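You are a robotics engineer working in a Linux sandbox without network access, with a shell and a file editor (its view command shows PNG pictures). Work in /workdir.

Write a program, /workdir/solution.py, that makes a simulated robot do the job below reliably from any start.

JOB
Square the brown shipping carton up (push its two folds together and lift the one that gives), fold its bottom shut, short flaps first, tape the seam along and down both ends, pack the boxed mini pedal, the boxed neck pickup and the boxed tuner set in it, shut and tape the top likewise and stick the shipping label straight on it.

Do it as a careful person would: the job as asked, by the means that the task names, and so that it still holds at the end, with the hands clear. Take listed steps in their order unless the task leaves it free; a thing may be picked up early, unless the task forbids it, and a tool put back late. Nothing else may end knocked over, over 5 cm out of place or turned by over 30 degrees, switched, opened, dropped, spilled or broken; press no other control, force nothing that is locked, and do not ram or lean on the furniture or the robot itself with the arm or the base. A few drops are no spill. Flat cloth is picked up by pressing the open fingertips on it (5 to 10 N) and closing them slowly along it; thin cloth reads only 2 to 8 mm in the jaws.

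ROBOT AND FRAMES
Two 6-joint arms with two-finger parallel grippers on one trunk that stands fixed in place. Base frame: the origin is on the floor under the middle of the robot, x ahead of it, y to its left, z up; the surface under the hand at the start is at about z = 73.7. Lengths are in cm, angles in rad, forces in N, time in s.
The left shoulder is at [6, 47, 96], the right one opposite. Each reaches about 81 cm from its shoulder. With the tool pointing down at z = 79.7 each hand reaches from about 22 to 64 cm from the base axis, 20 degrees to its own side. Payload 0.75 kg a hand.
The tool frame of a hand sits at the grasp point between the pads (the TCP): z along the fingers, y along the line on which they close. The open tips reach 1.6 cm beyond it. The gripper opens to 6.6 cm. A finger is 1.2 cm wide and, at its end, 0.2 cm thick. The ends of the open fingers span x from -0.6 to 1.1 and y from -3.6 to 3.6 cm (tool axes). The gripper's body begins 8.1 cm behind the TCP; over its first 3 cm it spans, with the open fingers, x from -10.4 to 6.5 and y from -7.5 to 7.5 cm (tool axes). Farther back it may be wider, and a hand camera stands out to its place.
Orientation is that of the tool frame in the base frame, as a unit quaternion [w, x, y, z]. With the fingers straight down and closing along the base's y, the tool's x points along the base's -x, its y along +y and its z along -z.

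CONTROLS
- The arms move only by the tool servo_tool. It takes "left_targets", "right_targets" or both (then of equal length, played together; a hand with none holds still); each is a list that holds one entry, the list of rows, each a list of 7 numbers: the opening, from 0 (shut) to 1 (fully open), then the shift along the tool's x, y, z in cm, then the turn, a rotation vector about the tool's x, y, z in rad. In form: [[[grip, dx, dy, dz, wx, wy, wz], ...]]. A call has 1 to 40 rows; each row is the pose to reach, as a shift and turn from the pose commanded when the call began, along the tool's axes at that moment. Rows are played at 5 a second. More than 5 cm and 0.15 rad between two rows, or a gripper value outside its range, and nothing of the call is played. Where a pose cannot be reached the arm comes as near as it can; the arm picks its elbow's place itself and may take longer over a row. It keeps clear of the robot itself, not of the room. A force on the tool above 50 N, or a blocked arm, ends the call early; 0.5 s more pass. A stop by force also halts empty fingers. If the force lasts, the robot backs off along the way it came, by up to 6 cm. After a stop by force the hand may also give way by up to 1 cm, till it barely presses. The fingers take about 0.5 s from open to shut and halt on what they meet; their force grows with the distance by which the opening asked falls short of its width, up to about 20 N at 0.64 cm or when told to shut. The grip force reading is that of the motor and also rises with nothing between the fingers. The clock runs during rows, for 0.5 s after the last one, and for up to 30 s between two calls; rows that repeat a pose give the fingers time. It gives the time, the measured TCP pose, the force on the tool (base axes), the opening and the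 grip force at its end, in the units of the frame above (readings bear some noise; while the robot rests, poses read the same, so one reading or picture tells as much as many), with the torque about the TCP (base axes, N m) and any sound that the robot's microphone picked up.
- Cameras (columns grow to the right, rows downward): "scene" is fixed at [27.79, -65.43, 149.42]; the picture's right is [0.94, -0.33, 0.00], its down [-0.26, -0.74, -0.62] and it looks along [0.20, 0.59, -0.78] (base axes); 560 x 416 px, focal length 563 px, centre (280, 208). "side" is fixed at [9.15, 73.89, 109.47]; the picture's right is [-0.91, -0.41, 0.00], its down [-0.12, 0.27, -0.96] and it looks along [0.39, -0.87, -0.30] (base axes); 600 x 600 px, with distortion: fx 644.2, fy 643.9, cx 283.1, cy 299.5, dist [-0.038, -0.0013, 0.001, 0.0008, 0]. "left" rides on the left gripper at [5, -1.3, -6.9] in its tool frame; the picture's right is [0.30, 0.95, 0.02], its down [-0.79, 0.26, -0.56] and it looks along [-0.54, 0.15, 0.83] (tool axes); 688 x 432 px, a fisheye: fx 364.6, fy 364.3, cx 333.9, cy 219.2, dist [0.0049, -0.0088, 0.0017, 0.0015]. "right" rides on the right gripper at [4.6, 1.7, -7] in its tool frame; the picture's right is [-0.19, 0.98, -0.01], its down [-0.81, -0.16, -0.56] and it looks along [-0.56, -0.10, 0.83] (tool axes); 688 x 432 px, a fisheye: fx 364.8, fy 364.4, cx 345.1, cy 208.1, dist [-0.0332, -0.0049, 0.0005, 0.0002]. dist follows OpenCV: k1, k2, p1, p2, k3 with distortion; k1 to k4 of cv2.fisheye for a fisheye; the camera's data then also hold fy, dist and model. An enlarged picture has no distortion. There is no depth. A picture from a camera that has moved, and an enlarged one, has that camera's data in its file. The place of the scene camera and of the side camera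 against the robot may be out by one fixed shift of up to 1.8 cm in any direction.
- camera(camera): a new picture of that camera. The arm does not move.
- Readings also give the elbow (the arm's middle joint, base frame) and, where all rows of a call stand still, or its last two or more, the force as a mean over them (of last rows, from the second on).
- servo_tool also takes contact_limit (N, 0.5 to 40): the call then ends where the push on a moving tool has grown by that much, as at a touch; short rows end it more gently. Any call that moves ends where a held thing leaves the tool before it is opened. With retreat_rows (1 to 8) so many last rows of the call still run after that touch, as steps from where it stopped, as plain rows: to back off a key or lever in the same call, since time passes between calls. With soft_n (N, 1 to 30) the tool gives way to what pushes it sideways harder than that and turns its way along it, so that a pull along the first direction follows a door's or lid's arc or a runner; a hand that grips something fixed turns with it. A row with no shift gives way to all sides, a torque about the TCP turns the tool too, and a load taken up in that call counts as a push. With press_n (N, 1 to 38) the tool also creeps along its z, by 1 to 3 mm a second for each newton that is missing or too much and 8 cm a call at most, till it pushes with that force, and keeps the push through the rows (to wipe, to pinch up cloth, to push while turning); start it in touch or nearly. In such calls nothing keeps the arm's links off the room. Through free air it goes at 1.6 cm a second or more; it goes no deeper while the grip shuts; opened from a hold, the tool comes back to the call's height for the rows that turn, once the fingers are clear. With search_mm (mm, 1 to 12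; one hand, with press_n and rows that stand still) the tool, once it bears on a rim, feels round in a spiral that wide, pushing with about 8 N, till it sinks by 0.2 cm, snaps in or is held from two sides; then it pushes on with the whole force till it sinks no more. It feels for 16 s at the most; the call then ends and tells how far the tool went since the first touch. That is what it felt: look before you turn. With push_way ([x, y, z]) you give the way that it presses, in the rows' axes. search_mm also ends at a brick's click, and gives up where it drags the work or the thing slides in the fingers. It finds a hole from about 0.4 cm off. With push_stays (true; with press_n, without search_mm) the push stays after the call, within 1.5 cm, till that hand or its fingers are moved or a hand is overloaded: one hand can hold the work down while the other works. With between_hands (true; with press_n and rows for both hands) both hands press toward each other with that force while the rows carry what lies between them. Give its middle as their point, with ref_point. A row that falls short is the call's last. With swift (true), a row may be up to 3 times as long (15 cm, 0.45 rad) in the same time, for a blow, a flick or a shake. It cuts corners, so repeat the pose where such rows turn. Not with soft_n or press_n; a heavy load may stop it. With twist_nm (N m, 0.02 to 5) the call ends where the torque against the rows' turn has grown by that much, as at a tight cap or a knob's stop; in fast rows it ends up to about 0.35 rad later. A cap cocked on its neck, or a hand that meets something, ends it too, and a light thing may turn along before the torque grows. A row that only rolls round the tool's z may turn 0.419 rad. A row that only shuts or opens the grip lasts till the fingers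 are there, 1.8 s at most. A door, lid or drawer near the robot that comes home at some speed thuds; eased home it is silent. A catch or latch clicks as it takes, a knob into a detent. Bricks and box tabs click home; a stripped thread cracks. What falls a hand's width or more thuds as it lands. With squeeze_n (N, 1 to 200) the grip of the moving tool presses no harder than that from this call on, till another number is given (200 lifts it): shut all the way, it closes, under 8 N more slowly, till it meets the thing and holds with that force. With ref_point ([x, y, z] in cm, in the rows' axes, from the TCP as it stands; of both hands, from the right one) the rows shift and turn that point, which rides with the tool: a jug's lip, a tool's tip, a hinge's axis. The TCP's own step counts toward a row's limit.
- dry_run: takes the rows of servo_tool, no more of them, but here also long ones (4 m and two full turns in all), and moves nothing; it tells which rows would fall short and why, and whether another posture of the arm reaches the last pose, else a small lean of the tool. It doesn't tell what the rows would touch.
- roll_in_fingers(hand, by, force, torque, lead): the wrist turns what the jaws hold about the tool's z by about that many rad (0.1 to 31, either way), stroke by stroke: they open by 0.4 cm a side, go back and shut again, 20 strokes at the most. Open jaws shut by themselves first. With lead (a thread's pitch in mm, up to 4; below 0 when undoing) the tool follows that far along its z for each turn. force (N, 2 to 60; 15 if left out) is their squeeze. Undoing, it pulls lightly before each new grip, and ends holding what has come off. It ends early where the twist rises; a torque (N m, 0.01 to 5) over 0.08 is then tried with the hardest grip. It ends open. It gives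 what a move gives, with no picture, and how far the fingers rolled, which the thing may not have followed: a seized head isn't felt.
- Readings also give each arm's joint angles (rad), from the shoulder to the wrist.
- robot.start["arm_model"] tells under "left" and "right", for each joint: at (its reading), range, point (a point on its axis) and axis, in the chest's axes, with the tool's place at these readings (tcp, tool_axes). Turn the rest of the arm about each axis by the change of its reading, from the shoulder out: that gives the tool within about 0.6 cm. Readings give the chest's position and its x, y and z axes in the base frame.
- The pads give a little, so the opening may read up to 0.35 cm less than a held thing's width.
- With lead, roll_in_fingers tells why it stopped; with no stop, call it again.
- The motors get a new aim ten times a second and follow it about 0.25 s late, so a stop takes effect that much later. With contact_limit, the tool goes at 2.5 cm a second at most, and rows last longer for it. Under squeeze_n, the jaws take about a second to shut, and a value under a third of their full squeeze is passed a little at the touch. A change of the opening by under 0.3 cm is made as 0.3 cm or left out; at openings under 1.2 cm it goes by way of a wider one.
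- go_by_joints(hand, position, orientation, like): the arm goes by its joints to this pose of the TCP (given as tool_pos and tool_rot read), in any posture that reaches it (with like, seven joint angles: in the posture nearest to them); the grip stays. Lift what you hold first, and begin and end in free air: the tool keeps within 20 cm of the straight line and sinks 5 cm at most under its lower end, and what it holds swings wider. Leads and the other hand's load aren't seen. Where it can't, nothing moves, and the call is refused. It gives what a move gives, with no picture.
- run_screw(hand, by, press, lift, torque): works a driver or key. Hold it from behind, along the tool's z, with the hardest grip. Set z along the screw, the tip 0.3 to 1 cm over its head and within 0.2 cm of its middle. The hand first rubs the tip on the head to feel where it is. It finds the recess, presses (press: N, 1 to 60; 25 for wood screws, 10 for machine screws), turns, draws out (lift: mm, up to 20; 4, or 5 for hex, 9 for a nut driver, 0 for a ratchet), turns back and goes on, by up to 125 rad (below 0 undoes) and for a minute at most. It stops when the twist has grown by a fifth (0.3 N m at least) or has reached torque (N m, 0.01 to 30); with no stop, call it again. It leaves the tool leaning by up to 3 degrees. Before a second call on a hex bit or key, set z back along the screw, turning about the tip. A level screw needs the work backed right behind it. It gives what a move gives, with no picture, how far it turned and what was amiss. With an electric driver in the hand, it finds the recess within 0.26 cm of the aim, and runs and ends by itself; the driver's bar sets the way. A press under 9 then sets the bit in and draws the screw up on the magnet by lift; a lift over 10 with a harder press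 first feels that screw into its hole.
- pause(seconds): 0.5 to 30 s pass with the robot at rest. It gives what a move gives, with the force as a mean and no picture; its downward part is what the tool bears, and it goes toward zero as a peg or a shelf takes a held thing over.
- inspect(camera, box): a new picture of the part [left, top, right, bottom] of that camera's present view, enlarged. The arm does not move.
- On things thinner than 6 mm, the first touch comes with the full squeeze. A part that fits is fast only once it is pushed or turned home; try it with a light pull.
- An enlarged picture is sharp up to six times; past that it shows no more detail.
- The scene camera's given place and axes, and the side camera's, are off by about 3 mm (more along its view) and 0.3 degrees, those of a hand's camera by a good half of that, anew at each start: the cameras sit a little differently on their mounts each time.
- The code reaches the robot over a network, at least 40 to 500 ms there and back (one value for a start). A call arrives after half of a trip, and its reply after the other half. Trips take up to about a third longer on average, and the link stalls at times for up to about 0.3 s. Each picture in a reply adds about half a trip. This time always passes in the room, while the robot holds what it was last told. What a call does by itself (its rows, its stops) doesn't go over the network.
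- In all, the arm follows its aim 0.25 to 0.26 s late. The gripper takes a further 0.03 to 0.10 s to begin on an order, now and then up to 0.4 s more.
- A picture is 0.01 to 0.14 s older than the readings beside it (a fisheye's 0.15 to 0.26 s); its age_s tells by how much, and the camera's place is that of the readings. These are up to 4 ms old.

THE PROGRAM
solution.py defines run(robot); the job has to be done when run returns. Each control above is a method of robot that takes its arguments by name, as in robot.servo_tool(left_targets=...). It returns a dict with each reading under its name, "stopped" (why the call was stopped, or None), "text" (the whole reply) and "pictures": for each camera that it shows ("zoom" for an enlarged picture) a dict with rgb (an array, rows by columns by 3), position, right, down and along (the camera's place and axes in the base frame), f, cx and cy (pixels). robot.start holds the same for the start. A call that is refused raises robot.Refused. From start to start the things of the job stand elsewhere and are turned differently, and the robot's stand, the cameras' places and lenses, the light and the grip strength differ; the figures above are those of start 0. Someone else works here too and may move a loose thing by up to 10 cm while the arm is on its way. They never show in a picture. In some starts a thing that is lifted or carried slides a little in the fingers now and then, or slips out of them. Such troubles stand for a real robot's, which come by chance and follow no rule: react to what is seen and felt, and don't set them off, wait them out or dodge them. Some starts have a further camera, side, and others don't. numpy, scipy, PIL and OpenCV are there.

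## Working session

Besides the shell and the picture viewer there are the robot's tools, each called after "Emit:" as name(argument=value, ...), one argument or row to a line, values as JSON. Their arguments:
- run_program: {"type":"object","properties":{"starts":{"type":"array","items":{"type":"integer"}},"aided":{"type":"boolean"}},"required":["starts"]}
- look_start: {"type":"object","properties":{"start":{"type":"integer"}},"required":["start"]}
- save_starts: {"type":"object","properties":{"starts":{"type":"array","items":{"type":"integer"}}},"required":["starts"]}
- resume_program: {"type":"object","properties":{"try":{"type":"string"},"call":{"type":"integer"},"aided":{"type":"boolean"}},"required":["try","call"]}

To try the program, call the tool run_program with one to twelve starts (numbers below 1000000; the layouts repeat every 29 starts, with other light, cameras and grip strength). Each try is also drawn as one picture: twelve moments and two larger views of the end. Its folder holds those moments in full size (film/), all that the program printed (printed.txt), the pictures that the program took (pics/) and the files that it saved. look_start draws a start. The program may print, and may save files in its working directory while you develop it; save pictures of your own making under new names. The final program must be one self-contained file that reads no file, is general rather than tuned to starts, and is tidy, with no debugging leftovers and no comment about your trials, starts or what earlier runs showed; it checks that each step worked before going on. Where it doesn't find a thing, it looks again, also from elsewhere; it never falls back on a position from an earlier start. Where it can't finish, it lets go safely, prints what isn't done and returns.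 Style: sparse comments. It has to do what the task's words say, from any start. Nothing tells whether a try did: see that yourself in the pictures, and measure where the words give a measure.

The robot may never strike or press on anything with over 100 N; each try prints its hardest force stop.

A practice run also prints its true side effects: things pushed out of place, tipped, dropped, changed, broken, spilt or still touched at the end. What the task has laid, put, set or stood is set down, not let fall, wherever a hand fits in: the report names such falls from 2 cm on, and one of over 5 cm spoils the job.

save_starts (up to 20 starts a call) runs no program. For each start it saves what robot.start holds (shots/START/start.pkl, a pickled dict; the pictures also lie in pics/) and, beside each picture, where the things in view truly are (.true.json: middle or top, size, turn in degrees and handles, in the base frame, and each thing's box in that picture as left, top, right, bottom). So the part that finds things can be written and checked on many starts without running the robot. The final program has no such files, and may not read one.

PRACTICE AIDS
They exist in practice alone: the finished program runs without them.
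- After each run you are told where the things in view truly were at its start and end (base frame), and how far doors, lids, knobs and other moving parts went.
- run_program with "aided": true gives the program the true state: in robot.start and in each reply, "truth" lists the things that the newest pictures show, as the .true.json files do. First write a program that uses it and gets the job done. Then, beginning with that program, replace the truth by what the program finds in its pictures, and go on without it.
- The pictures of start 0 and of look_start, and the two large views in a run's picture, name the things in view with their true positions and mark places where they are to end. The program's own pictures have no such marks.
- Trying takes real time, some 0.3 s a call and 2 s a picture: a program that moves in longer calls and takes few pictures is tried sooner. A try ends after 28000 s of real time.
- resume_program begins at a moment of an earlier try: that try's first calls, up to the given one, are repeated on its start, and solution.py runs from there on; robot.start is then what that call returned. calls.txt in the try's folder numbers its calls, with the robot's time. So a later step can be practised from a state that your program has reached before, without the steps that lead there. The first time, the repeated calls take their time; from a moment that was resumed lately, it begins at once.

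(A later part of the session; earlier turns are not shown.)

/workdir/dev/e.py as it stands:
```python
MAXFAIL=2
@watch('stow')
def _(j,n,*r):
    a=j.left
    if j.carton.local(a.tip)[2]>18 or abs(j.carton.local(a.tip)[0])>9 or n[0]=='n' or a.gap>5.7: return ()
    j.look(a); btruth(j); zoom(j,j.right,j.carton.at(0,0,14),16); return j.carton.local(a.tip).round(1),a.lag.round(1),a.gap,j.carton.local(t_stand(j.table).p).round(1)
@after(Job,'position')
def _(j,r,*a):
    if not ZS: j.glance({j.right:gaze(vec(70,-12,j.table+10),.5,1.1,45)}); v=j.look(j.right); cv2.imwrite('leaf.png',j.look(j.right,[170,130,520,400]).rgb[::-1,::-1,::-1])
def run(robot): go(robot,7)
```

View /workdir/m.png

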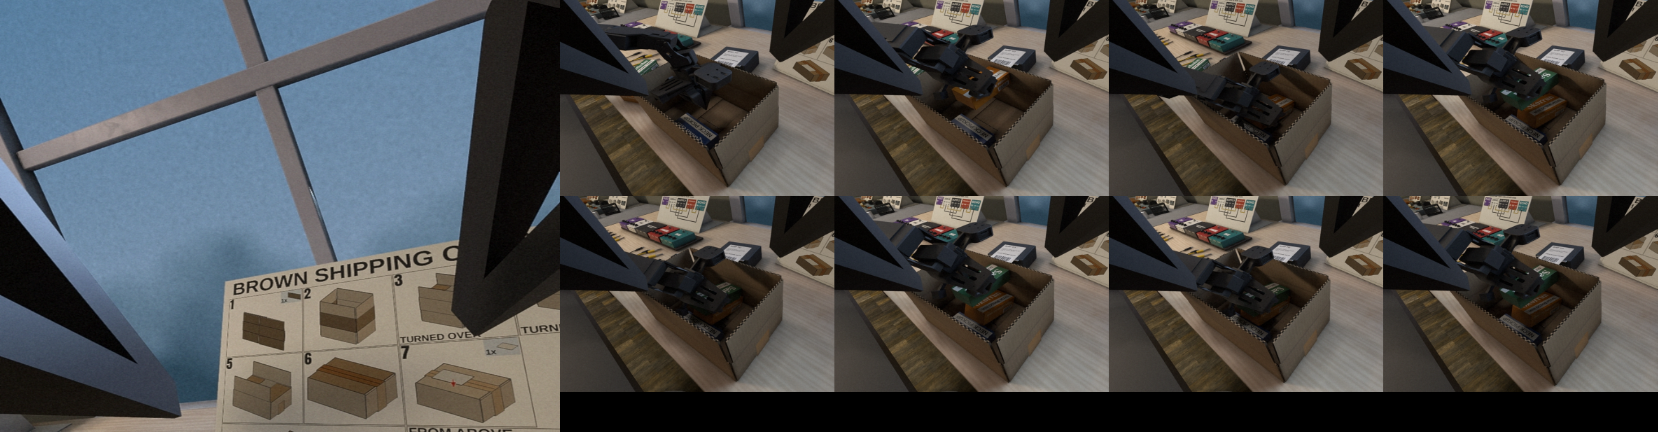

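```bash
cd /workdir && wc -l src/*.py dev/hook.py dev/e.py && cat src/a_math.py src/b_robot.py
```

```text
    90 src/a_math.py
   272 src/b_robot.py
   188 src/c_view.py
   290 src/d_see.py
   189 src/e_bench.py
   780 src/f_job.py
   195 dev/hook.py
    10 dev/e.py
  2014 total
"""Erects, tapes, packs, seals and labels a shipping carton. Lengths in cm, angles in rad, forces in N."""
from collections import namedtuple
from copy import copy
from itertools import product

import cv2
import numpy as np
from scipy.ndimage import map_coordinates
from scipy.optimize import least_squares, minimize
from scipy.spatial.transform import Rotation

PI = np.pi
rad = np.radians


def vec(*values):
    return np.array(values, float)


def norm(v):
    return np.linalg.norm(v, axis=-1)


def unit(v):
    return v / (norm(v)[..., None] + 1e-12)


def wrap(angle, period=2 * PI):
    return (angle + period / 2) % period - period / 2


def rot(w):
    return Rotation.from_rotvec(w).as_matrix()


def rotvec(R):
    return Rotation.from_matrix(R).as_rotvec()


def Rx(a):
    c, s = np.cos(a), np.sin(a)
    return np.array([[1, 0, 0], [0, c, -s], [0, s, c]])


def Ry(a):
    c, s = np.cos(a), np.sin(a)
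    return np.array([[c, 0, s], [0, 1, 0], [-s, 0, c]])


def Rz(a):
    c, s = np.cos(a), np.sin(a)
    return np.array([[c, -s, 0], [s, c, 0], [0, 0, 1]])


X, Y, UP = np.eye(3)
DOWN = np.diag([-1.0, 1.0, -1.0])
TIP, PAD = vec(0, 0, 1.6), vec(0.25, 0, 1.6)
NO_PUSH = np.zeros(3)


class Failed(Exception):
    """A step could not be done."""


class Frame(namedtuple("Frame", "p R")):
    def at(self, *local):
        return self.p + self.R @ vec(*local)

    def world(self, points):
        return self.p + points @ self.R.T

    def local(self, points):
        return (points - self.p) @ self.R

    def then(self, other):
        return Frame(self.world(other.p), self.R @ other.R)

    def relative(self, other):
        return Frame(self.local(other.p), self.R.T @ other.R)

    @property
    def yaw(self):
        return np.arctan2(self.R[1, 0], self.R[0, 0])


def pointing(azimuth, tilt, roll=0.0):
    """A tool that points down, raised by tilt toward the azimuth and rolled about its fingers."""
    return Rz(azimuth) @ Ry(-tilt) @ DOWN @ Rz(roll)


# ---------------------------------------------------------------- arms

class Goal(namedtuple("Goal", "p R grip push", defaults=(None,) * 4)):
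    """A tool pose, an opening and a force to exert; what is left out stays as it is."""

    @property
    def frame(self):
        return Frame(self.p, self.R)

    def shifted(self, by):
        return self._replace(p=self.p + by)

    def above(self, height):
        return self._replace(p=vec(*self.p[:2], max(self.p[2], height)), push=NO_PUSH)


def tip_at(p, R, grip=None, push=NO_PUSH, tip=TIP):
    return Goal(p - R @ tip, R, grip, push)


def gaze(target, azimuth, tilt, distance):
    """A goal from which the hand's camera sees the target past the open fingers."""
    R = pointing(azimuth, tilt - 0.35)
    return Goal(target - R @ (vec(4.8, 0, -7) + distance * Ry(-0.35) @ UP), R, 1.0, NO_PUSH)


class Arm:
    """Kinematics of one arm, with its calibration and a model of its soft joints."""

    LOW = vec(-3.054, -1.815, 0.035, -3.054, -1.832, -3.054) + 0.02
    HIGH = vec(3.054, 1.221, 3.106, 3.054, 2.199, 3.054) - 0.02
    UPPER, FORE, HAND = vec(5.955, 0, 30), 30.0, 20.0
    FLANGE = Ry(PI / 2)
    FRICTION = vec(1.7, 11.0, 7.5, 4.0, 4.0, 3.0) * 1e-3
    COMPLIANCE = vec(16.0, 4.2, 3.8, 8.5, 6.0, 80.0) * 1e-5
    SAG = np.array([[0, 0, 0], [49.7, 33.2, -2.5], [0, 29.6, 14.7], [0, 0, 33], [0, 0, 16], [0, 0, 0]]) * 1e-5

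    def __init__(self, name):
        self.name = name
        self.side = 1 if name == "left" else -1
        self.shoulder = vec(6, 47 * self.side, 96)
        self.offset, self.shift, self.mount = np.zeros(6), np.zeros(3), np.zeros(6)
        self.way, self.bias = np.zeros(6), np.zeros(6)
        self.grip, self.push, self.white = 1.0, NO_PUSH, None
        self.unload()

    def unload(self):
        self.weight, self.balance, self.contact, self.load, self.origin = 0.0, np.zeros(3), TIP, np.zeros((0, 3)), None

    def links(self, q):
        """Joint axes, a point on each axis, and the tool pose of the uncalibrated arm."""
        upper = Rz(q[0]) @ Ry(q[1])
        fore = upper @ Ry(q[2] - PI / 2)
        rolled = fore @ Rx(q[3])
        hand = rolled @ Ry(q[4])
        elbow = self.shoulder + upper @ self.UPPER
        wrist = elbow + self.FORE * fore[:, 0]
        axes = np.array([UP, upper[:, 1], upper[:, 1], fore[:, 0], rolled[:, 1], hand[:, 0]])
        points = np.array([self.shoulder, self.shoulder, elbow, wrist, wrist, wrist])
        return axes, points, wrist + self.HAND * hand[:, 0], hand @ Rx(q[5]) @ self.FLANGE

    def pose(self, q):
        p, R = self.links(q)[2:]
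        return p + self.shift, R

    def solve(self, p, R, bend=1):
        """Joint angles for a true tool pose; bend is the sign of the wrist's pitch joint."""
        w = p - self.shift - self.HAND * R[:, 2] - self.shoulder
        upper, crank = norm(self.UPPER), np.arctan2(self.UPPER[0], self.UPPER[2])
        d = min(norm(w), upper + self.FORE - 0.1)
        q1 = np.arctan2(w[1], w[0])
        q2 = np.arctan2(norm(w[:2]), w[2]) - crank - np.arccos((upper**2 + d**2 - self.FORE**2) / (2 * upper * d))
        q3 = PI + crank - np.arccos((upper**2 + self.FORE**2 - d**2) / (2 * upper * self.FORE))
        W = (Rz(q1) @ Ry(q2 + q3 - PI / 2)).T @ R @ self.FLANGE.T
        return vec(q1, q2, q3, np.arctan2(bend * W[1, 0], -bend * W[2, 0]),
                   bend * np.arccos(np.clip(W[0, 0], -1, 1)), np.arctan2(bend * W[0, 1], bend * W[0, 2]))

    def limited(self, q):
        return np.clip(q, self.LOW + self.offset, self.HIGH + self.offset)

    def shortfall(self, p, R, bend=1):
        got_p, got_R = self.pose(self.limited(self.solve(p, R, bend)))
        return norm(got_p - p) + self.HAND * norm(rotvec(got_R.T @ R))

    def ease(self, goal, rise=0.0):
        """How far the joints stay from their ends and from a straight wrist, at a goal and above it."""
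        places = goal.p + np.linspace(0, rise, 4)[:, None] * UP
        q = np.array([self.solve(p, goal.R) for p in places])
        slack = (59.5 - norm(places - self.HAND * goal.R[:, 2] - self.shoulder)) / 10
        return min((q - self.LOW).min(), (self.HIGH - q).min(), q[:, 4].min() - 0.1, slack.min())

    def bearing(self, p):
        return np.arctan2(*(p - self.shoulder)[1::-1])

    def upright(self, p):
        """The most upright tool whose tips reach a point with ease."""
        tools = [pointing(self.bearing(p), tilt) for tilt in np.arange(0, 1.3, 0.02)]
        return next((R for R in tools if norm(p - 21.6 * R[:, 2] - self.shoulder) < 57), tools[-1])

    def read(self, reply):
        mirror = vec(-self.side, 1, 1, -self.side, 1, -self.side)
        self.reading = np.delete(reply[self.name + "_joint angles"], 2) * mirror
        self.force = vec(*reply[self.name + "_contact_force"])
        self.gap = reply[self.name + "_finger_gap"]

    def adopt(self):
        """Takes the place where the arm stands as its aim, as the controller does after a stop."""
        self.sent = self.links(self.reading)[2:]
        self.q = self.reading + self.offset
        self.way, self.push = np.zeros(6), np.zeros(3)

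    def command(self, q, push):
        """The pose to send so that the joints, despite sag and friction, come to q and push as asked."""
        self.way = np.clip(self.way + (q - self.q) / 0.002, -1, 1)
        self.q, self.push = q, push
        axes, points, p, R = self.links(q)
        levers = np.diff([points[1], points[2], points[3], p], axis=0)
        sag = (self.SAG * (axes @ np.cross(levers, UP).T)).sum(1)
        torque = (np.cross(axes, p + R @ self.contact - points) @ push
                  + np.cross(axes, p + R @ self.balance - points) @ UP * self.weight)
        aim = q - self.offset + self.bias + sag + self.FRICTION * self.way + self.COMPLIANCE * torque
        return self.links(np.clip(aim, self.LOW, self.HIGH))[2:]

    @property
    def bend(self):
        return 1 if self.q[4] >= 0 else -1

    @property
    def aim(self):
        return Goal(*self.pose(self.q), self.grip, self.push)

    @property
    def now(self):
        return Goal(*self.pose(self.reading + self.offset))

    @property
    def tip(self):
        return self.now.p + self.now.R @ TIP

    @property
    def lag(self):
        return self.aim.p - self.now.p

    def between(self, a, b, u, swing):
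        """Joint angles a fraction u of the way from goal a to goal b."""
        if swing:
            qa, qb = self.solve(a.p, a.R, self.bend), self.solve(b.p, b.R, self.bend)
            R = self.pose(qa + u * (qb - qa))[1]
        else:
            R = a.R @ rot(u * rotvec(a.R.T @ b.R))
        return self.limited(self.solve(a.p + u * (b.p - a.p), R, self.bend))

    def stride(self, qs):
        """The largest step of a joint path, as a share of what one row may do."""
        poses = [self.pose(q) for q in qs]
        turns = [norm(rotvec(a[1].T @ b[1])) for a, b in zip(poses, poses[1:])]
        return max(max(turns) / 0.125, np.abs(np.diff(qs, axis=0)).max() / 0.2)


class Body:
    """Moves both arms in the calibrated frame and takes pictures."""

    def __init__(self, robot):
        self.robot = robot
        self.left, self.right = self.arms = Arm("left"), Arm("right")
        self.scene_error = np.zeros(6)
        self.heard = ""
        self.note(robot.start)
        for arm in self.arms:
            arm.adopt()

    def note(self, reply):
        for arm in self.arms:
            arm.read(reply)
        self.heard += " ".join(line for line in reply.get("text", "").split("\n") if line.startswith("heard"))
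        return not reply.get("stopped") and "out of reach" not in reply.get("text", "")

    def jump(self, arm, q):
        """Goes by the joints, through free air; this also puts the record of the arm's aim right."""
        before = arm.q
        p, R = arm.command(q, np.zeros(3))
        x, y, z, w = Rotation.from_matrix(R).as_quat()
        like = np.insert((q - arm.offset) * vec(-arm.side, 1, 1, -arm.side, 1, -arm.side), 2, 0)
        try:
            done = self.note(self.robot.go_by_joints(hand=arm.name, position=p.tolist(),
                                                     orientation=vec(w, x, y, z).tolist(), like=like.tolist()))
        except self.robot.Refused:
            arm.q = before
            return False
        arm.sent = p, R
        if not done:
            arm.adopt()
        return done

    def sweep(self, arm, q):
        """Turns the joints evenly to q, which can take the wrist through its straight position."""
        steps = 2 + int(np.abs(q - arm.q).max() / 0.07)
        self.play({arm: [(step, arm.grip, NO_PUSH) for step in np.linspace(arm.q, q, steps)]})
        if np.abs(arm.reading + arm.offset - q).max() > 0.4 and not self.jump(arm, q):
            arm.adopt()
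            raise Failed(f"the {arm.name} wrist would not turn")

    def play(self, paths, hold=0, **options):
        """Plays equally long lists of (joint angles, grip, push), one for each moving arm."""
        rows = {arm: [(*arm.sent, arm.grip)] for arm in paths}
        for steps in zip(*paths.values()):
            ends = {arm: (rows[arm][-1], arm.command(q, push), grip) for arm, (q, grip, push) in zip(paths, steps)}
            parts = 1 + int(max(max(norm(b[0] - a[0]) / 4.9, norm(rotvec(a[1].T @ b[1])) / 0.148)
                                for a, b, _ in ends.values()))
            for arm, (a, b, grip) in ends.items():
                rows[arm] += [(a[0] + u * (b[0] - a[0]), a[1] @ rot(u * rotvec(a[1].T @ b[1])), grip)
                              for u in np.arange(1, parts + 1) / parts]
        rows = {arm: r[1:] + r[-1:] * hold for arm, r in rows.items()}
        for first in range(0, max(map(len, rows.values())), 40):
            targets = {}
            for arm, r in rows.items():
                p0, R0 = arm.sent
                chunk = r[first:first + 40]
                targets[arm.name + "_targets"] = [[np.r_[grip, (p - p0) @ R0, rotvec(R0.T @ R)].tolist()
                                                   for p, R, grip in chunk]]
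                arm.sent, arm.grip = chunk[-1][:2], chunk[-1][2]
            reply = self.robot.servo_tool(**targets, **options)
            if not self.note(reply):
                self.recover(rows)
                if "left the tool" in (reply["stopped"] or ""):
                    for arm in self.arms:
                        arm.unload()
                    raise Failed("a thing slipped out of the fingers")
                return False
        return True

    def recover(self, stopped):
        """A stop makes the controller drop both arms' aims; an arm that was only pressing presses on."""
        pressing = {arm: [(arm.q, arm.grip, arm.push)] for arm in self.arms if arm not in stopped and arm.push.any()}
        for arm in self.arms:
            arm.adopt()
            self.jump(arm, arm.q)
        if pressing:
            self.play(pressing)

    def move(self, routes, speed=15.0, swing=False, hold=0, **options):
        """Leads each arm through its goals in straight lines. With swing, the wrist turns by its joints."""
        routes = {arm: [r] if isinstance(r, Goal) else r for arm, r in routes.items()}
        here = {arm: arm.aim for arm in routes}
        paths = {arm: [] for arm in routes}
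        for k in range(max(map(len, routes.values()))):
            there = {arm: Goal(*(old if new is None else new for old, new in zip(here[arm], r[min(k, len(r) - 1)])))
                     for arm, r in routes.items()}
            n = 1 + int(max(max(norm(there[a].p - here[a].p) * 5 / speed, norm(there[a].push - here[a].push) / 3)
                            for a in routes) - 1e-6)
            for _ in range(3):
                us = np.linspace(0, 1, n + 1)
                qs = {a: [a.between(here[a], there[a], u, swing) for u in us] for a in routes}
                excess = max(a.stride(qs[a]) for a in routes)
                if excess <= 1:
                    break
                n = min(int(n * excess) + 1, 80)
            for a in routes:
                paths[a] += [(q, there[a].grip, here[a].push + u * (there[a].push - here[a].push))
                             for q, u in zip(qs[a][1:], us[1:])]
            here = there
        return self.play(paths, hold, **options)

    def look(self, camera, box=None):
        """A calibrated picture from the scene camera or from an arm's camera."""
        name = getattr(camera, "name", camera)
        reply = self.robot.camera(camera=name) if box is None else self.robot.inspect(camera=name, box=box)
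        view = View(reply["pictures"][name if box is None else "zoom"], None if camera == "scene" else camera)
        view.place(self.scene_error)
        return view
```

```bash
cd /workdir && sed -n 1,420p src/f_job.py
```

```text
# ---------------------------------------------------------------- the job

HANGING = Rz(-PI / 2) @ Ry(PI / 2)
CARRIED = vec(50, -34, 31, -1.9, PI / 2)
JAWS = 6.6
PACKING_GRASP = (0.43, 0, -0.5)
ANY_GRASP = sorted(product(np.arange(0, 0.71, 0.1), (0, -0.2, 0.2), (-0.5, -2, 1.5, -3.3, 3)),
                   key=lambda grasp: np.abs(grasp) @ (1, 4, 0.25))


def hinged(hinge, degrees, radius, lift):
    """A point over a flap that is folded inward from upright: its distance from the middle, and its height."""
    a = rad(degrees)
    return vec(hinge - radius * np.sin(a) + lift * np.cos(a), radius * np.cos(a) + lift * np.sin(a))


class Job(Bench):
    HOME, PACKING, SHELF, TAPING_YAW = vec(41, -6), vec(38, -3), vec(42, 24), -0.42

    def __init__(self, robot):
        super().__init__(robot)
        self.floor, self.held_gun, self.trim, self.nip_angle = {}, None, np.zeros(3), 0.0

    def steps(self):
        return [("finding the things", self.survey), ("making room", self.clear_bench),
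                ("squaring the carton up", self.square_up), ("folding the bottom shut", self.fold_shut),
                ("taping the bottom", self.seal), ("turning the carton over", self.turn_over),
                ("packing the three boxes", self.pack), ("folding the top shut", self.fold_shut),
                ("taping the top", self.seal), ("sticking the label on", self.stick_label)]

    def achieve(self, action, check=None, tries=3):
        """Repeats an action till it runs through, or, given a check, till that shows it has worked."""
        reason = "it did not come out right"
        for _ in range(tries):
            try:
                action()
                if not check:
                    return
            except Failed as trouble:
                reason = str(trouble)
                print("Setback:", reason)
                self.withdraw()
            if check and check():
                return
        raise Failed(reason)

    def withdraw(self):
        """Backs both hands off the work and puts back what they still hold."""
        for arm in self.arms:
            if arm.gap < 1:
                arm.unload()
        self.move({arm: Goal(arm.aim.p - 3 * arm.aim.R[:, 2] + UP, push=NO_PUSH) for arm in self.arms}, 6.0)
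        if self.left.origin:
            self.set_down(self.left.origin)
        if self.right.origin:
            self.put_gun_back()
        elif self.right.bend < 0:
            self.unflip()

    def let_go(self, arm, rise, grip=1.0):
        arm.unload()
        self.move({arm: Goal(grip=grip, push=NO_PUSH)}, hold=2)
        self.move({arm: Goal(arm.aim.p + rise * UP)}, 10.0)

    def rest(self):
        self.travel(self.both(lambda s: Goal(vec(30, 34 * s, self.table + 32), pointing(-0.5 * s, 0), 1.0)))

    def feel(self, goals, depth=2.0):
        """Lowers the fingertips from their goals till they touch; gives the height that each arm reads there."""
        heights, lags = {}, {arm: [] for arm in goals}
        for step in np.arange(0, depth, 0.2):
            moving = [arm for arm in goals if arm not in heights]
            self.move({arm: goals[arm]._replace(p=goals[arm].p - step * UP) for arm in moving}, 3.0)
            for arm in moving:
                lags[arm].append(arm.lag[2])
                if arm.lag[2] < min(max(lags[arm][-4:]) - 0.3, -0.25):
                    heights[arm] = arm.tip[2]
            if len(heights) == len(goals):
                return {arm: heights[arm] for arm in goals}
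        raise Failed("the fingers felt nothing")

    # ------------------------------------------------------------ the three boxes

    def box_grasp(self, name, packing, frame=None):
        """The first grasp across a box, by tilt, sideways lean and place along it, that the left hand has room for."""
        frame, size = frame or self.boxes[name], self.sizes[name]
        blocks = [(self.spot(self.label.at(3.2, 0, 0), self.label.yaw), FEEDER),
                  (self.spot(self.label.p, self.label.yaw), LABEL + FEEDER * UP)]
        blocks += [(self.spot(box.p, box.yaw), self.sizes[other] - 1.3) for other, box in self.boxes.items() if other != name]
        if self.posture:
            blocks.append((self.carton, vec(2 * END, 2 * SIDE, WALL + FLAP)))
        elif packing:
            blocks.append((self.spot(self.PACKING), vec(2 * SIDE, 2 * END, WALL + FLAP) + 2))

        def ease(goal):
            return min(self.left.ease(goal, 9), 0.1 * hand_room(goal, blocks) - 0.03)

        for tilt, sideways, along in [PACKING_GRASP] if packing else ANY_GRASP:
            goal = max((tip_at(frame.p + R @ vec(along, 0, size[2] / 2 - 2.4), R @ Rx(sideways) @ pointing(0, tilt), 1.0)
                        for R in (frame.R, frame.R @ Rz(PI))), key=ease)
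            if ease(goal) > (0.06 if packing and not self.posture else 0.02):
                return goal

    def take_box(self, name, packing):
        """Lifts a box; gives its frame in the tool's axes."""
        arm, size = self.left, self.sizes[name]
        shape, goal = box_shape(size), self.box_grasp(name, packing)
        if not goal:
            raise Failed(f"the {name} is out of reach")
        frame = self.confirm(name, arm, goal.shifted(5 * UP), shape, self.boxes[name])
        frame, trim = self.spot(frame.p, frame.yaw, size[2] / 2), arm.lag
        goal = Goal(*frame.then(self.boxes[name].relative(goal.frame))).shifted(trim)
        self.move({arm: goal.shifted(1.4 * UP)}, 6.0)
        if arm.lag[2] < trim[2] - 0.5 or not self.move({arm: goal}, 6.0):
            raise Failed(f"a finger landed on the {name}")
        self.move({arm: Goal(grip=0.0)}, hold=4, squeeze_n=14)
        if abs(arm.gap - size[1]) > 0.7:
            self.let_go(arm, 5)
            raise Failed(f"the fingers missed the {name}")
        up = unit(UP @ arm.now.R * (1, 0, 1))
        held = Frame(arm.now.frame.local(frame.p) * (1, 0, 1), np.c_[np.cross(Y, up), Y, up])
        arm.weight, arm.load, arm.origin = 1.5, held.world(shape.lines[:, 0]), goal
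        self.move({arm: goal.shifted(7 * UP)}, 8.0, hold=2)
        return self.see_held(name, arm, [self.look(arm)], shape, held, 0.02)

    @staticmethod
    def holding(frame, held, push=NO_PUSH):
        """The goal that brings a held thing to a frame."""
        R = frame.R @ held.R.T
        return Goal(frame.p - R @ held.p, R, None, push)

    def set_down(self, goal):
        self.travel({self.left: goal.shifted(2.5 * UP)})
        self.move({self.left: goal}, 4.0)
        self.let_go(self.left, 6)

    def needed_room(self):
        """Points of the bench that the carton and the hands are going to pass over."""
        turning = [self.spot(self.HOME, a).at(r, 0, 0) for a in np.arange(0, 2 * PI, 0.1) for r in (5, 10, 14, 17.5)]
        room = [turning, self.spot(self.PACKING).world(outline(-SIDE - 1, SIDE + 1, -END, END + 1))]
        if not self.posture:
            board = level_grid(np.linspace(-14, 14, 15), np.linspace(-29, 12, 15), 0.0).reshape(-1, 3)
            room += [self.between(self.carton, self.opening_place(), u).world(np.r_[board, outline(-2.5, 2.5, 12, 16.5)])
                     for u in (0.5, 0.75, 1)]
        return np.concatenate(room)

    def in_the_way(self, name):
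        room = gaps_to(self.boxes[name], self.sizes[name], self.needed_room()).min()
        return room < 0.7 or (not self.box_grasp(name, True) and self.box_grasp(name, False))

    def clear_bench(self):
        for name in sorted(BOXES, key=lambda name: -self.boxes[name].p[0]):
            if self.in_the_way(name):
                self.achieve(lambda: self.park(name), tries=4)

    def neighbours(self, name):
        """Points of the things that a box must not be set on or pushed against."""
        points = [box_shape(self.sizes[other]).placed(box).points() for other, box in self.boxes.items() if other != name]
        carton = outline(-END, END, -SIDE, SIDE) if self.posture else outline(-12, 12, -28, 11)
        return np.concatenate([self.label.world(FEEDER_OUTLINE), self.carton.world(carton), *points])

    def rake(self, name):
        """Presses the fingertips on a box that cannot be grasped, and slides it to where it can."""
        def press(frame, z, force):
            return tip_at(self.spot(frame.p, 0, size[2] + z).p, arm.upright(start.p), 0.0, -force * UP)

        def cost(path):
            pushed = sum((gaps_to(frame, size, others) < 0.3).sum() for frame in path)
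            return len(path) + pushed + 0.1 * norm(path[-1].p[:2] - self.SHELF)

        arm, start, size = self.left, self.boxes[name], self.sizes[name]
        others = np.concatenate([self.neighbours(name)] + 20 * [self.label.world(FEEDER_OUTLINE)])
        paths = [[Frame(start.p + d * Rz(heading) @ X, start.R) for d in range(2, reach, 2)]
                 for reach, heading in product((7, 11, 15, 19), np.arange(0, 2 * PI, 0.3))]
        for *_, before, end in sorted(paths, key=cost):
            if self.edge.local(end.p)[0] > 3 and self.box_grasp(name, False, before) and self.box_grasp(name, False, end):
                self.travel({arm: press(start, 2, 0)})
                self.move({arm: [press(start, 0.4, 0), press(start, 0.1, 5), press(end, 0.1, 5), press(end, 4, 0)]}, 4.0)
                self.boxes[name] = end
                return

    def park(self, name):
        """Moves a box to a bare part of the bench from where it is easy to pack."""
        self.see_box(name)
        if not self.box_grasp(name, False):
            self.rake(name)
            self.see_box(name)
        size, taken = self.sizes[name], np.r_[self.needed_room(), self.neighbours(name)]

        def cost(place):
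            overhang = 1 - self.edge.local(place.world(rectangle(-0.5, 0.5, -0.5, 0.5) * size))[:, 0].min()
            crowding = 2.5 - gaps_to(place, size, taken).min(), 0.8 - gaps_to(place, size, self.clutter).min(), overhang
            return np.clip(crowding, 0, 9) @ (10, 40, 10) + 0.05 * norm(place.p[:2] - self.SHELF)

        places = sorted((self.spot((x, y), yaw, size[2] / 2) for x in range(24, 64) for y in range(16, 50, 2)
                         for yaw in np.arange(-2.0, 1.2, 0.22)), key=cost)
        held = self.take_box(name, False)
        for place in places[:600]:
            goal = self.holding(place, held)
            if self.left.ease(goal, 6) > 0.03 and self.box_grasp(name, True, place):
                self.set_down(goal)
                self.boxes[name] = place
                return
        raise Failed(f"there is no room for the {name}")

    def stow(self, name, turn, route):
        """Takes a box into the carton; the route gives its middle's distance across the carton, and its height."""
        def at(y, z):
            return self.holding(Frame(self.carton.at(0, y, z), self.carton.R @ turn), held)

        arm = self.left
        self.see_box(name)
        if gaps_to(self.carton, vec(LONG, SHORT), self.boxes[name].p) == 0:
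            return
        if name == "mini pedal":
            self.shove()
        if not self.box_grasp(name, True):
            self.park(name)
            self.see_box(name)
        held, shape = self.take_box(name, True), box_shape(self.sizes[name])
        views = self.glance({arm: at(*route[0]), self.right: gaze(self.carton.at(0, 0, 14), 1.1, 0.7, 42)})
        sighting = find_carton(views[1:], UPRIGHT, self.flaps, self.carton, 12)
        if sighting.support < 0.1 or norm(sighting.frame.p - self.carton.p) > 1.5:
            self.set_down(arm.origin)
            self.see_carton((UPRIGHT, OPEN, -PI / 2))
            self.position(self.PACKING, -PI / 2)
            raise Failed("the carton has moved")
        held = self.see_held(name, arm, views, shape, held, 0.02)
        self.move({arm: [at(*step) for step in route[:3]]}, 8.0)
        self.move({arm: [at(*step).shifted(arm.lag) for step in route[3:]]}, 4.0)
        if arm.now.p[2] > at(*route[-1]).p[2] + 1.5:
            self.move({arm: [at(*step) for step in route[2::-1]]}, 8.0)
            raise Failed(f"the {name} did not go all the way in")
        arm.unload()
        self.move({arm: Goal(grip=min(1.0, (self.sizes[name][1] + 1) / JAWS))}, hold=2)
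        self.move({arm: [Goal(arm.aim.p + 3 * self.carton.R @ turn @ UP), at(route[2][0], 23)]}, 8.0)
        self.boxes[name] = self.carton

    def shove(self):
        """Pushes the first box up against the near wall; the hand leans, so that its wide part stays in the middle."""
        route = [tip_at(self.carton.at(0, y, z), self.carton.R @ Rx(0.08 * y) @ pointing(0, 0.3), 0.0, tip=PAD)
                 for y, z in ((-0.7, 8), (-0.7, 2.8), (-3.9, 2.8), (-2.4, 3.5), (-2.4, 22))]
        self.travel({self.left: route[0]})
        self.move({self.left: route}, 6.0)
        self.see_carton((UPRIGHT, OPEN, -PI / 2))

    def pack(self):
        """The boxes go in the middle, where they leave room to bend the short flaps down."""
        def put(name, turn, *route):
            self.achieve(lambda: self.stow(name, turn, route), tries=5)

        self.position(self.PACKING, -PI / 2)
        put("neck pickup", Rx(-0.4), (-4, 24), (-4, 15), (-4, 9), (-4.5, 6), (-4.5, 3.4))
        put("mini pedal", Rz(PI / 2), (1.5, 23), (1.5, 19), (2.7, 15), (2.7, 8), (3.7, 7.5), (3.2, 7.5), (3.2, 2.4))
        put("tuner set", Rz(PI / 2), (1.5, 23), (1.5, 19), (2.3, 15), (2.3, 6.4))
        self.see_carton((UPRIGHT, OPEN, -PI / 2))

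    # ------------------------------------------------------------ squaring up

    def opening_place(self):
        """A place for the flat carton that is near the robot, where the arms push hardest."""
        others = np.concatenate([self.gun.world(GUN_OUTLINE), self.label.world(FEEDER_OUTLINE)])

        def cost(place):
            x, y = np.concatenate([self.between(self.carton, place, u).local(others) for u in (0.33, 0.66, 1)]).T[:2]
            fingers = np.minimum(4 - np.abs(x), 27 - np.abs(y + 8.5))
            board = np.minimum(15 - np.abs(x), 22 - np.abs(y + 8.5))
            return place.p[0] + 0.3 * place.p[1] + 15 * abs(place.yaw) + np.maximum(fingers, board).clip(0).sum()

        return min((self.spot((x, y), yaw) for x in range(36, 44, 2) for y in range(-12, 4)
                    for yaw in (-0.15, 0, 0.15)), key=cost)

    def drag(self, flat, target):
        """Presses both hands on the flat carton and slides it."""
        def press(u, z, force):
            places = self.both(lambda s: self.between(flat, target, u).at(0, 9 * s, z - 0.2 * s))
            return {arm: tip_at(p, arm.upright(p), 0.0, -force * UP) for arm, p in places.items()}

        self.travel(press(0, 3, 0))
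        self.follow([press(0, 1.2, 0)] + [press(u, 1.1, 3) for u in np.linspace(0, 1, 5)] + [press(1, 4, 0)], 6.0)
        self.carton = target

    def poke(self, arm, frame, y, z, force=(0, 0), tilt=0.3):
        """The goal for the edge of the shut fingertips, used like a chisel on a fold."""
        p, R = frame.at(0, y, z + self.floor[arm]), frame.R @ Rx(-arm.side * tilt)
        forward = np.clip((norm(p + 21.6 * R[:, 2] - arm.shoulder) - 56.5) / 13, 0, 0.4)
        return tip_at(p, R @ pointing(0, forward), 0.0, frame.R @ vec(0, *force), vec(0, -0.2 * arm.side, 1.6))

    def folds(self, frame, angle, force=0.0, slack=0.0):
        """Goals for both hands on the two folds of the carton when it has opened by an angle."""
        lean = np.interp(angle, [55, 93], [0.3, 0.76])
        y, z = -LONG / 2 - SHORT * np.cos(rad(angle)), BOARD + SHORT * np.sin(rad(angle))
        push = force * unit(vec(LONG / 2 - y, -z))
        return {self.left: self.poke(self.left, frame, LONG / 2 + slack, 0.3, (-push[0], 0), lean),
                self.right: self.poke(self.right, frame, y - slack, z, push, min(lean, 0.55))}

    def seat_on_folds(self, flat, nudge):
        """Sets the fingertips level with the two creases; a little higher or lower, the carton stays flat."""
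        def beside(z):
            return {self.left: self.poke(self.left, flat, 13.3, z), self.right: self.poke(self.right, flat, -30.3, z)}

        self.floor = dict.fromkeys(self.arms, 0.0)
        self.travel(beside(2))
        felt = self.feel(beside(0.7))
        if max(abs(z - self.table) for z in felt.values()) > 0.65:
            return False
        for (arm, z), extra in zip(felt.items(), nudge):
            self.floor[arm] = z - self.table - 0.06 - 0.6 * abs(arm.aim.R[2, 0]) + extra
        wanted = self.folds(flat, 2)
        for _ in range(4):
            self.follow([self.folds(flat, 2, slack=1.2), self.folds(flat, 2, slack=0.3), self.folds(flat, 2, 3)], 2.5)
            errors = {arm: wanted[arm].p[2] - arm.now.p[2] for arm in self.arms}
            if max(map(abs, errors.values())) < 0.08:
                break
            self.move(self.folds(flat, 2, slack=1.0), 2.5)
            self.floor = {arm: self.floor[arm] + np.clip(errors[arm], -0.3, 0.3) for arm in self.arms}
        return abs(self.span() - 41.35) < 0.7

    def span(self):
        return norm(self.left.tip - self.right.tip)

    def open_tube(self):
        """Pushes the two folds together and lifts the right one; gives the carton's frame."""
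        for nudge in ((0, 0), (-0.08, 0.08), (0.06, 0.1), (0, -0.1), (-0.1, 0), (0.1, 0), (0, 0.18), (0, 0)):
            flat, place = self.see_flat(), self.opening_place()
            if norm(flat.p - place.p) + 15 * abs(flat.yaw - place.yaw) > 3:
                self.drag(flat, place)
                flat = self.see_flat()
            if self.seat_on_folds(flat, nudge):
                self.follow([self.folds(self.between(flat, place, u), 2, 5) for u in np.linspace(0, 1, 4)], 6.0)
                self.carton, flat, most = place, place, 640 / (place.p[0] - 6 + 29 * abs(place.yaw))
                steps = ((9, 7), (9, 13), (11, most), (20, 9), (35, 6))
                if (all(self.move(self.folds(flat, *step), 3.5) and self.span() > 38.6 for step in steps)
                        and self.span() < 40.2):
                    return flat
                self.follow([self.folds(flat, 6, 4), self.folds(flat, 2, 3)], 5.0)
            self.move(self.folds(flat, 2, slack=1.5), 4.0)
        raise Failed("the carton would not open")

    def erect(self):
        """Opens the carton and bends the tube past square, so that it stays when it springs back."""
        flat = self.open_tube()
        home = self.spot((36, max(self.gun.world(GUN_OUTLINE)[:, 1].max() + 17, -17)))
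        self.follow([self.folds(flat, angle, 6) for angle in (45, 55)]
                    + [self.folds(home, angle, 6) for angle in (55, 68, 80, 93)], 6.0)

        def corner(angle, force):
            return self.poke(self.right, home, -LONG / 2 - SHORT * np.cos(rad(angle)),
                             BOARD + SHORT * np.sin(rad(angle)), (0, -force), 0.45)

        self.move({self.right: corner(96, 15)}, 4.0)
        self.move({self.left: [self.poke(self.left, home, y, z, tilt=0.76)
                               for y, z in ((12.7, 0.6), (15, 8), (28, 16))]}, 10.0)
        self.move({self.right: [corner(*step) for step in ((103, 14), (111, 12), (120, 10), (128, 9), (135, 9))]},
                  6.0, hold=25)
        self.move({self.right: [corner(angle, 5) for angle in (130, 118, 106, 95, 87)]}, 6.0)
        self.move({self.right: [self.poke(self.right, home, y, z, tilt=0.55) for y, z in ((-13.5, 19.5), (-20, 24))]}, 8.0)
        self.carton, self.posture = home, LYING

    def square_up(self):
        def stands():
            self.see_carton((LYING, OPEN, 0), (INVERTED, OPEN, -PI / 2))
            return self.posture == INVERTED

        self.achieve(self.erect)
        self.see_carton((LYING, OPEN, 0))
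        self.achieve(self.stand_up, stands)

    # ------------------------------------------------------------ turning the carton

    def clasp(self, frame, roll, half, force=0.0):
        """Goals for two open hands that hold the carton between their fingertips, which grip only if set square."""
        tilt = PI / 2 - 0.12 * np.cos(roll)
        return self.both(lambda s: tip_at(frame.at(0, s * half, 0), frame.R @ Ry(roll) @ pointing(-s * PI / 2, tilt),
                                          0.7, -s * force * frame.R[:, 1]))

    def carry_carton(self, route, half):
        """Clasps the carton and takes it along a route of frames, midway between the hands, and rolls."""
        self.travel(self.clasp(*route[0], half + 3))
        self.follow([self.clasp(*route[0], half + gap, force) for gap, force in ((0.3, 0), (0, 7))], 6.0)
        for part, speed in ((route[1:-1], 8.0), (route[-1:], 4.0)):
            if abs(self.span() - 2 * half) > 1.2 or not self.follow([self.clasp(*step, half, 7) for step in part], speed):
                raise Failed("the hands did not hold the carton")
        self.move({arm: [Goal(push=NO_PUSH), Goal(arm.aim.p - 3 * arm.aim.R[:, 2])] for arm in self.arms}, 6.0)

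    def tumble(self, start, end, half, rolls):
        """Gives the carton a quarter turn just above the bench."""
        route = []
        for u in np.linspace(0, 1, 7):
            height = (vec(start.p[2], end.p[2]) - self.table) @ vec(np.cos(u * PI / 2), np.sin(u * PI / 2))
            frame = self.between(start, end, u)
            route.append((self.spot(frame.p, frame.yaw, height + 1.8), np.interp(u, [0, 1], rolls)))
        self.carry_carton([(start, rolls[0]), *route, (end, rolls[1])], half)

    def stand_up(self):
        """Stands the lying tube on its top flaps."""
        self.tumble(self.spot(self.carton.p, self.carton.yaw, SIDE + 2),
                    self.spot(self.HOME + (2, 0), 0, FLAP + WALL / 2), END, (0, PI / 2))
        self.carton, self.posture, self.flaps = self.spot(self.HOME, -PI / 2), INVERTED, OPEN

    def quarter_turn(self):
        """Turns the carton from its top flaps onto an end, or from there onto its taped bottom."""
        if self.posture == INVERTED:
            self.tumble(self.spot(self.carton.p, self.carton.yaw, 14.5), self.spot(self.HOME - (3, 0), 0, END),
                        SIDE, (PI / 2, 0))
            self.carton, self.posture, self.flaps = self.spot(self.HOME - (7.5, 0)), ON_END, OPEN
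        else:
            self.tumble(self.spot(self.carton.at(9.45, 0, 0), self.carton.yaw, 14), self.spot(self.HOME - (3, 0), 0, 9.45),
                        SIDE, (PI / 2, 0))
            self.carton, self.posture = self.spot(self.HOME), UPRIGHT

    def turn_over(self):
        def upright():
            self.see_carton((INVERTED, SHUT, 0), (ON_END, OPEN, 0), (UPRIGHT, OPEN, 0))
            return self.posture == UPRIGHT

        self.achieve(self.quarter_turn, upright, tries=5)

    def swivel(self, target):
        """Pinches the upright long flap on the right and slides the carton to the target."""
```

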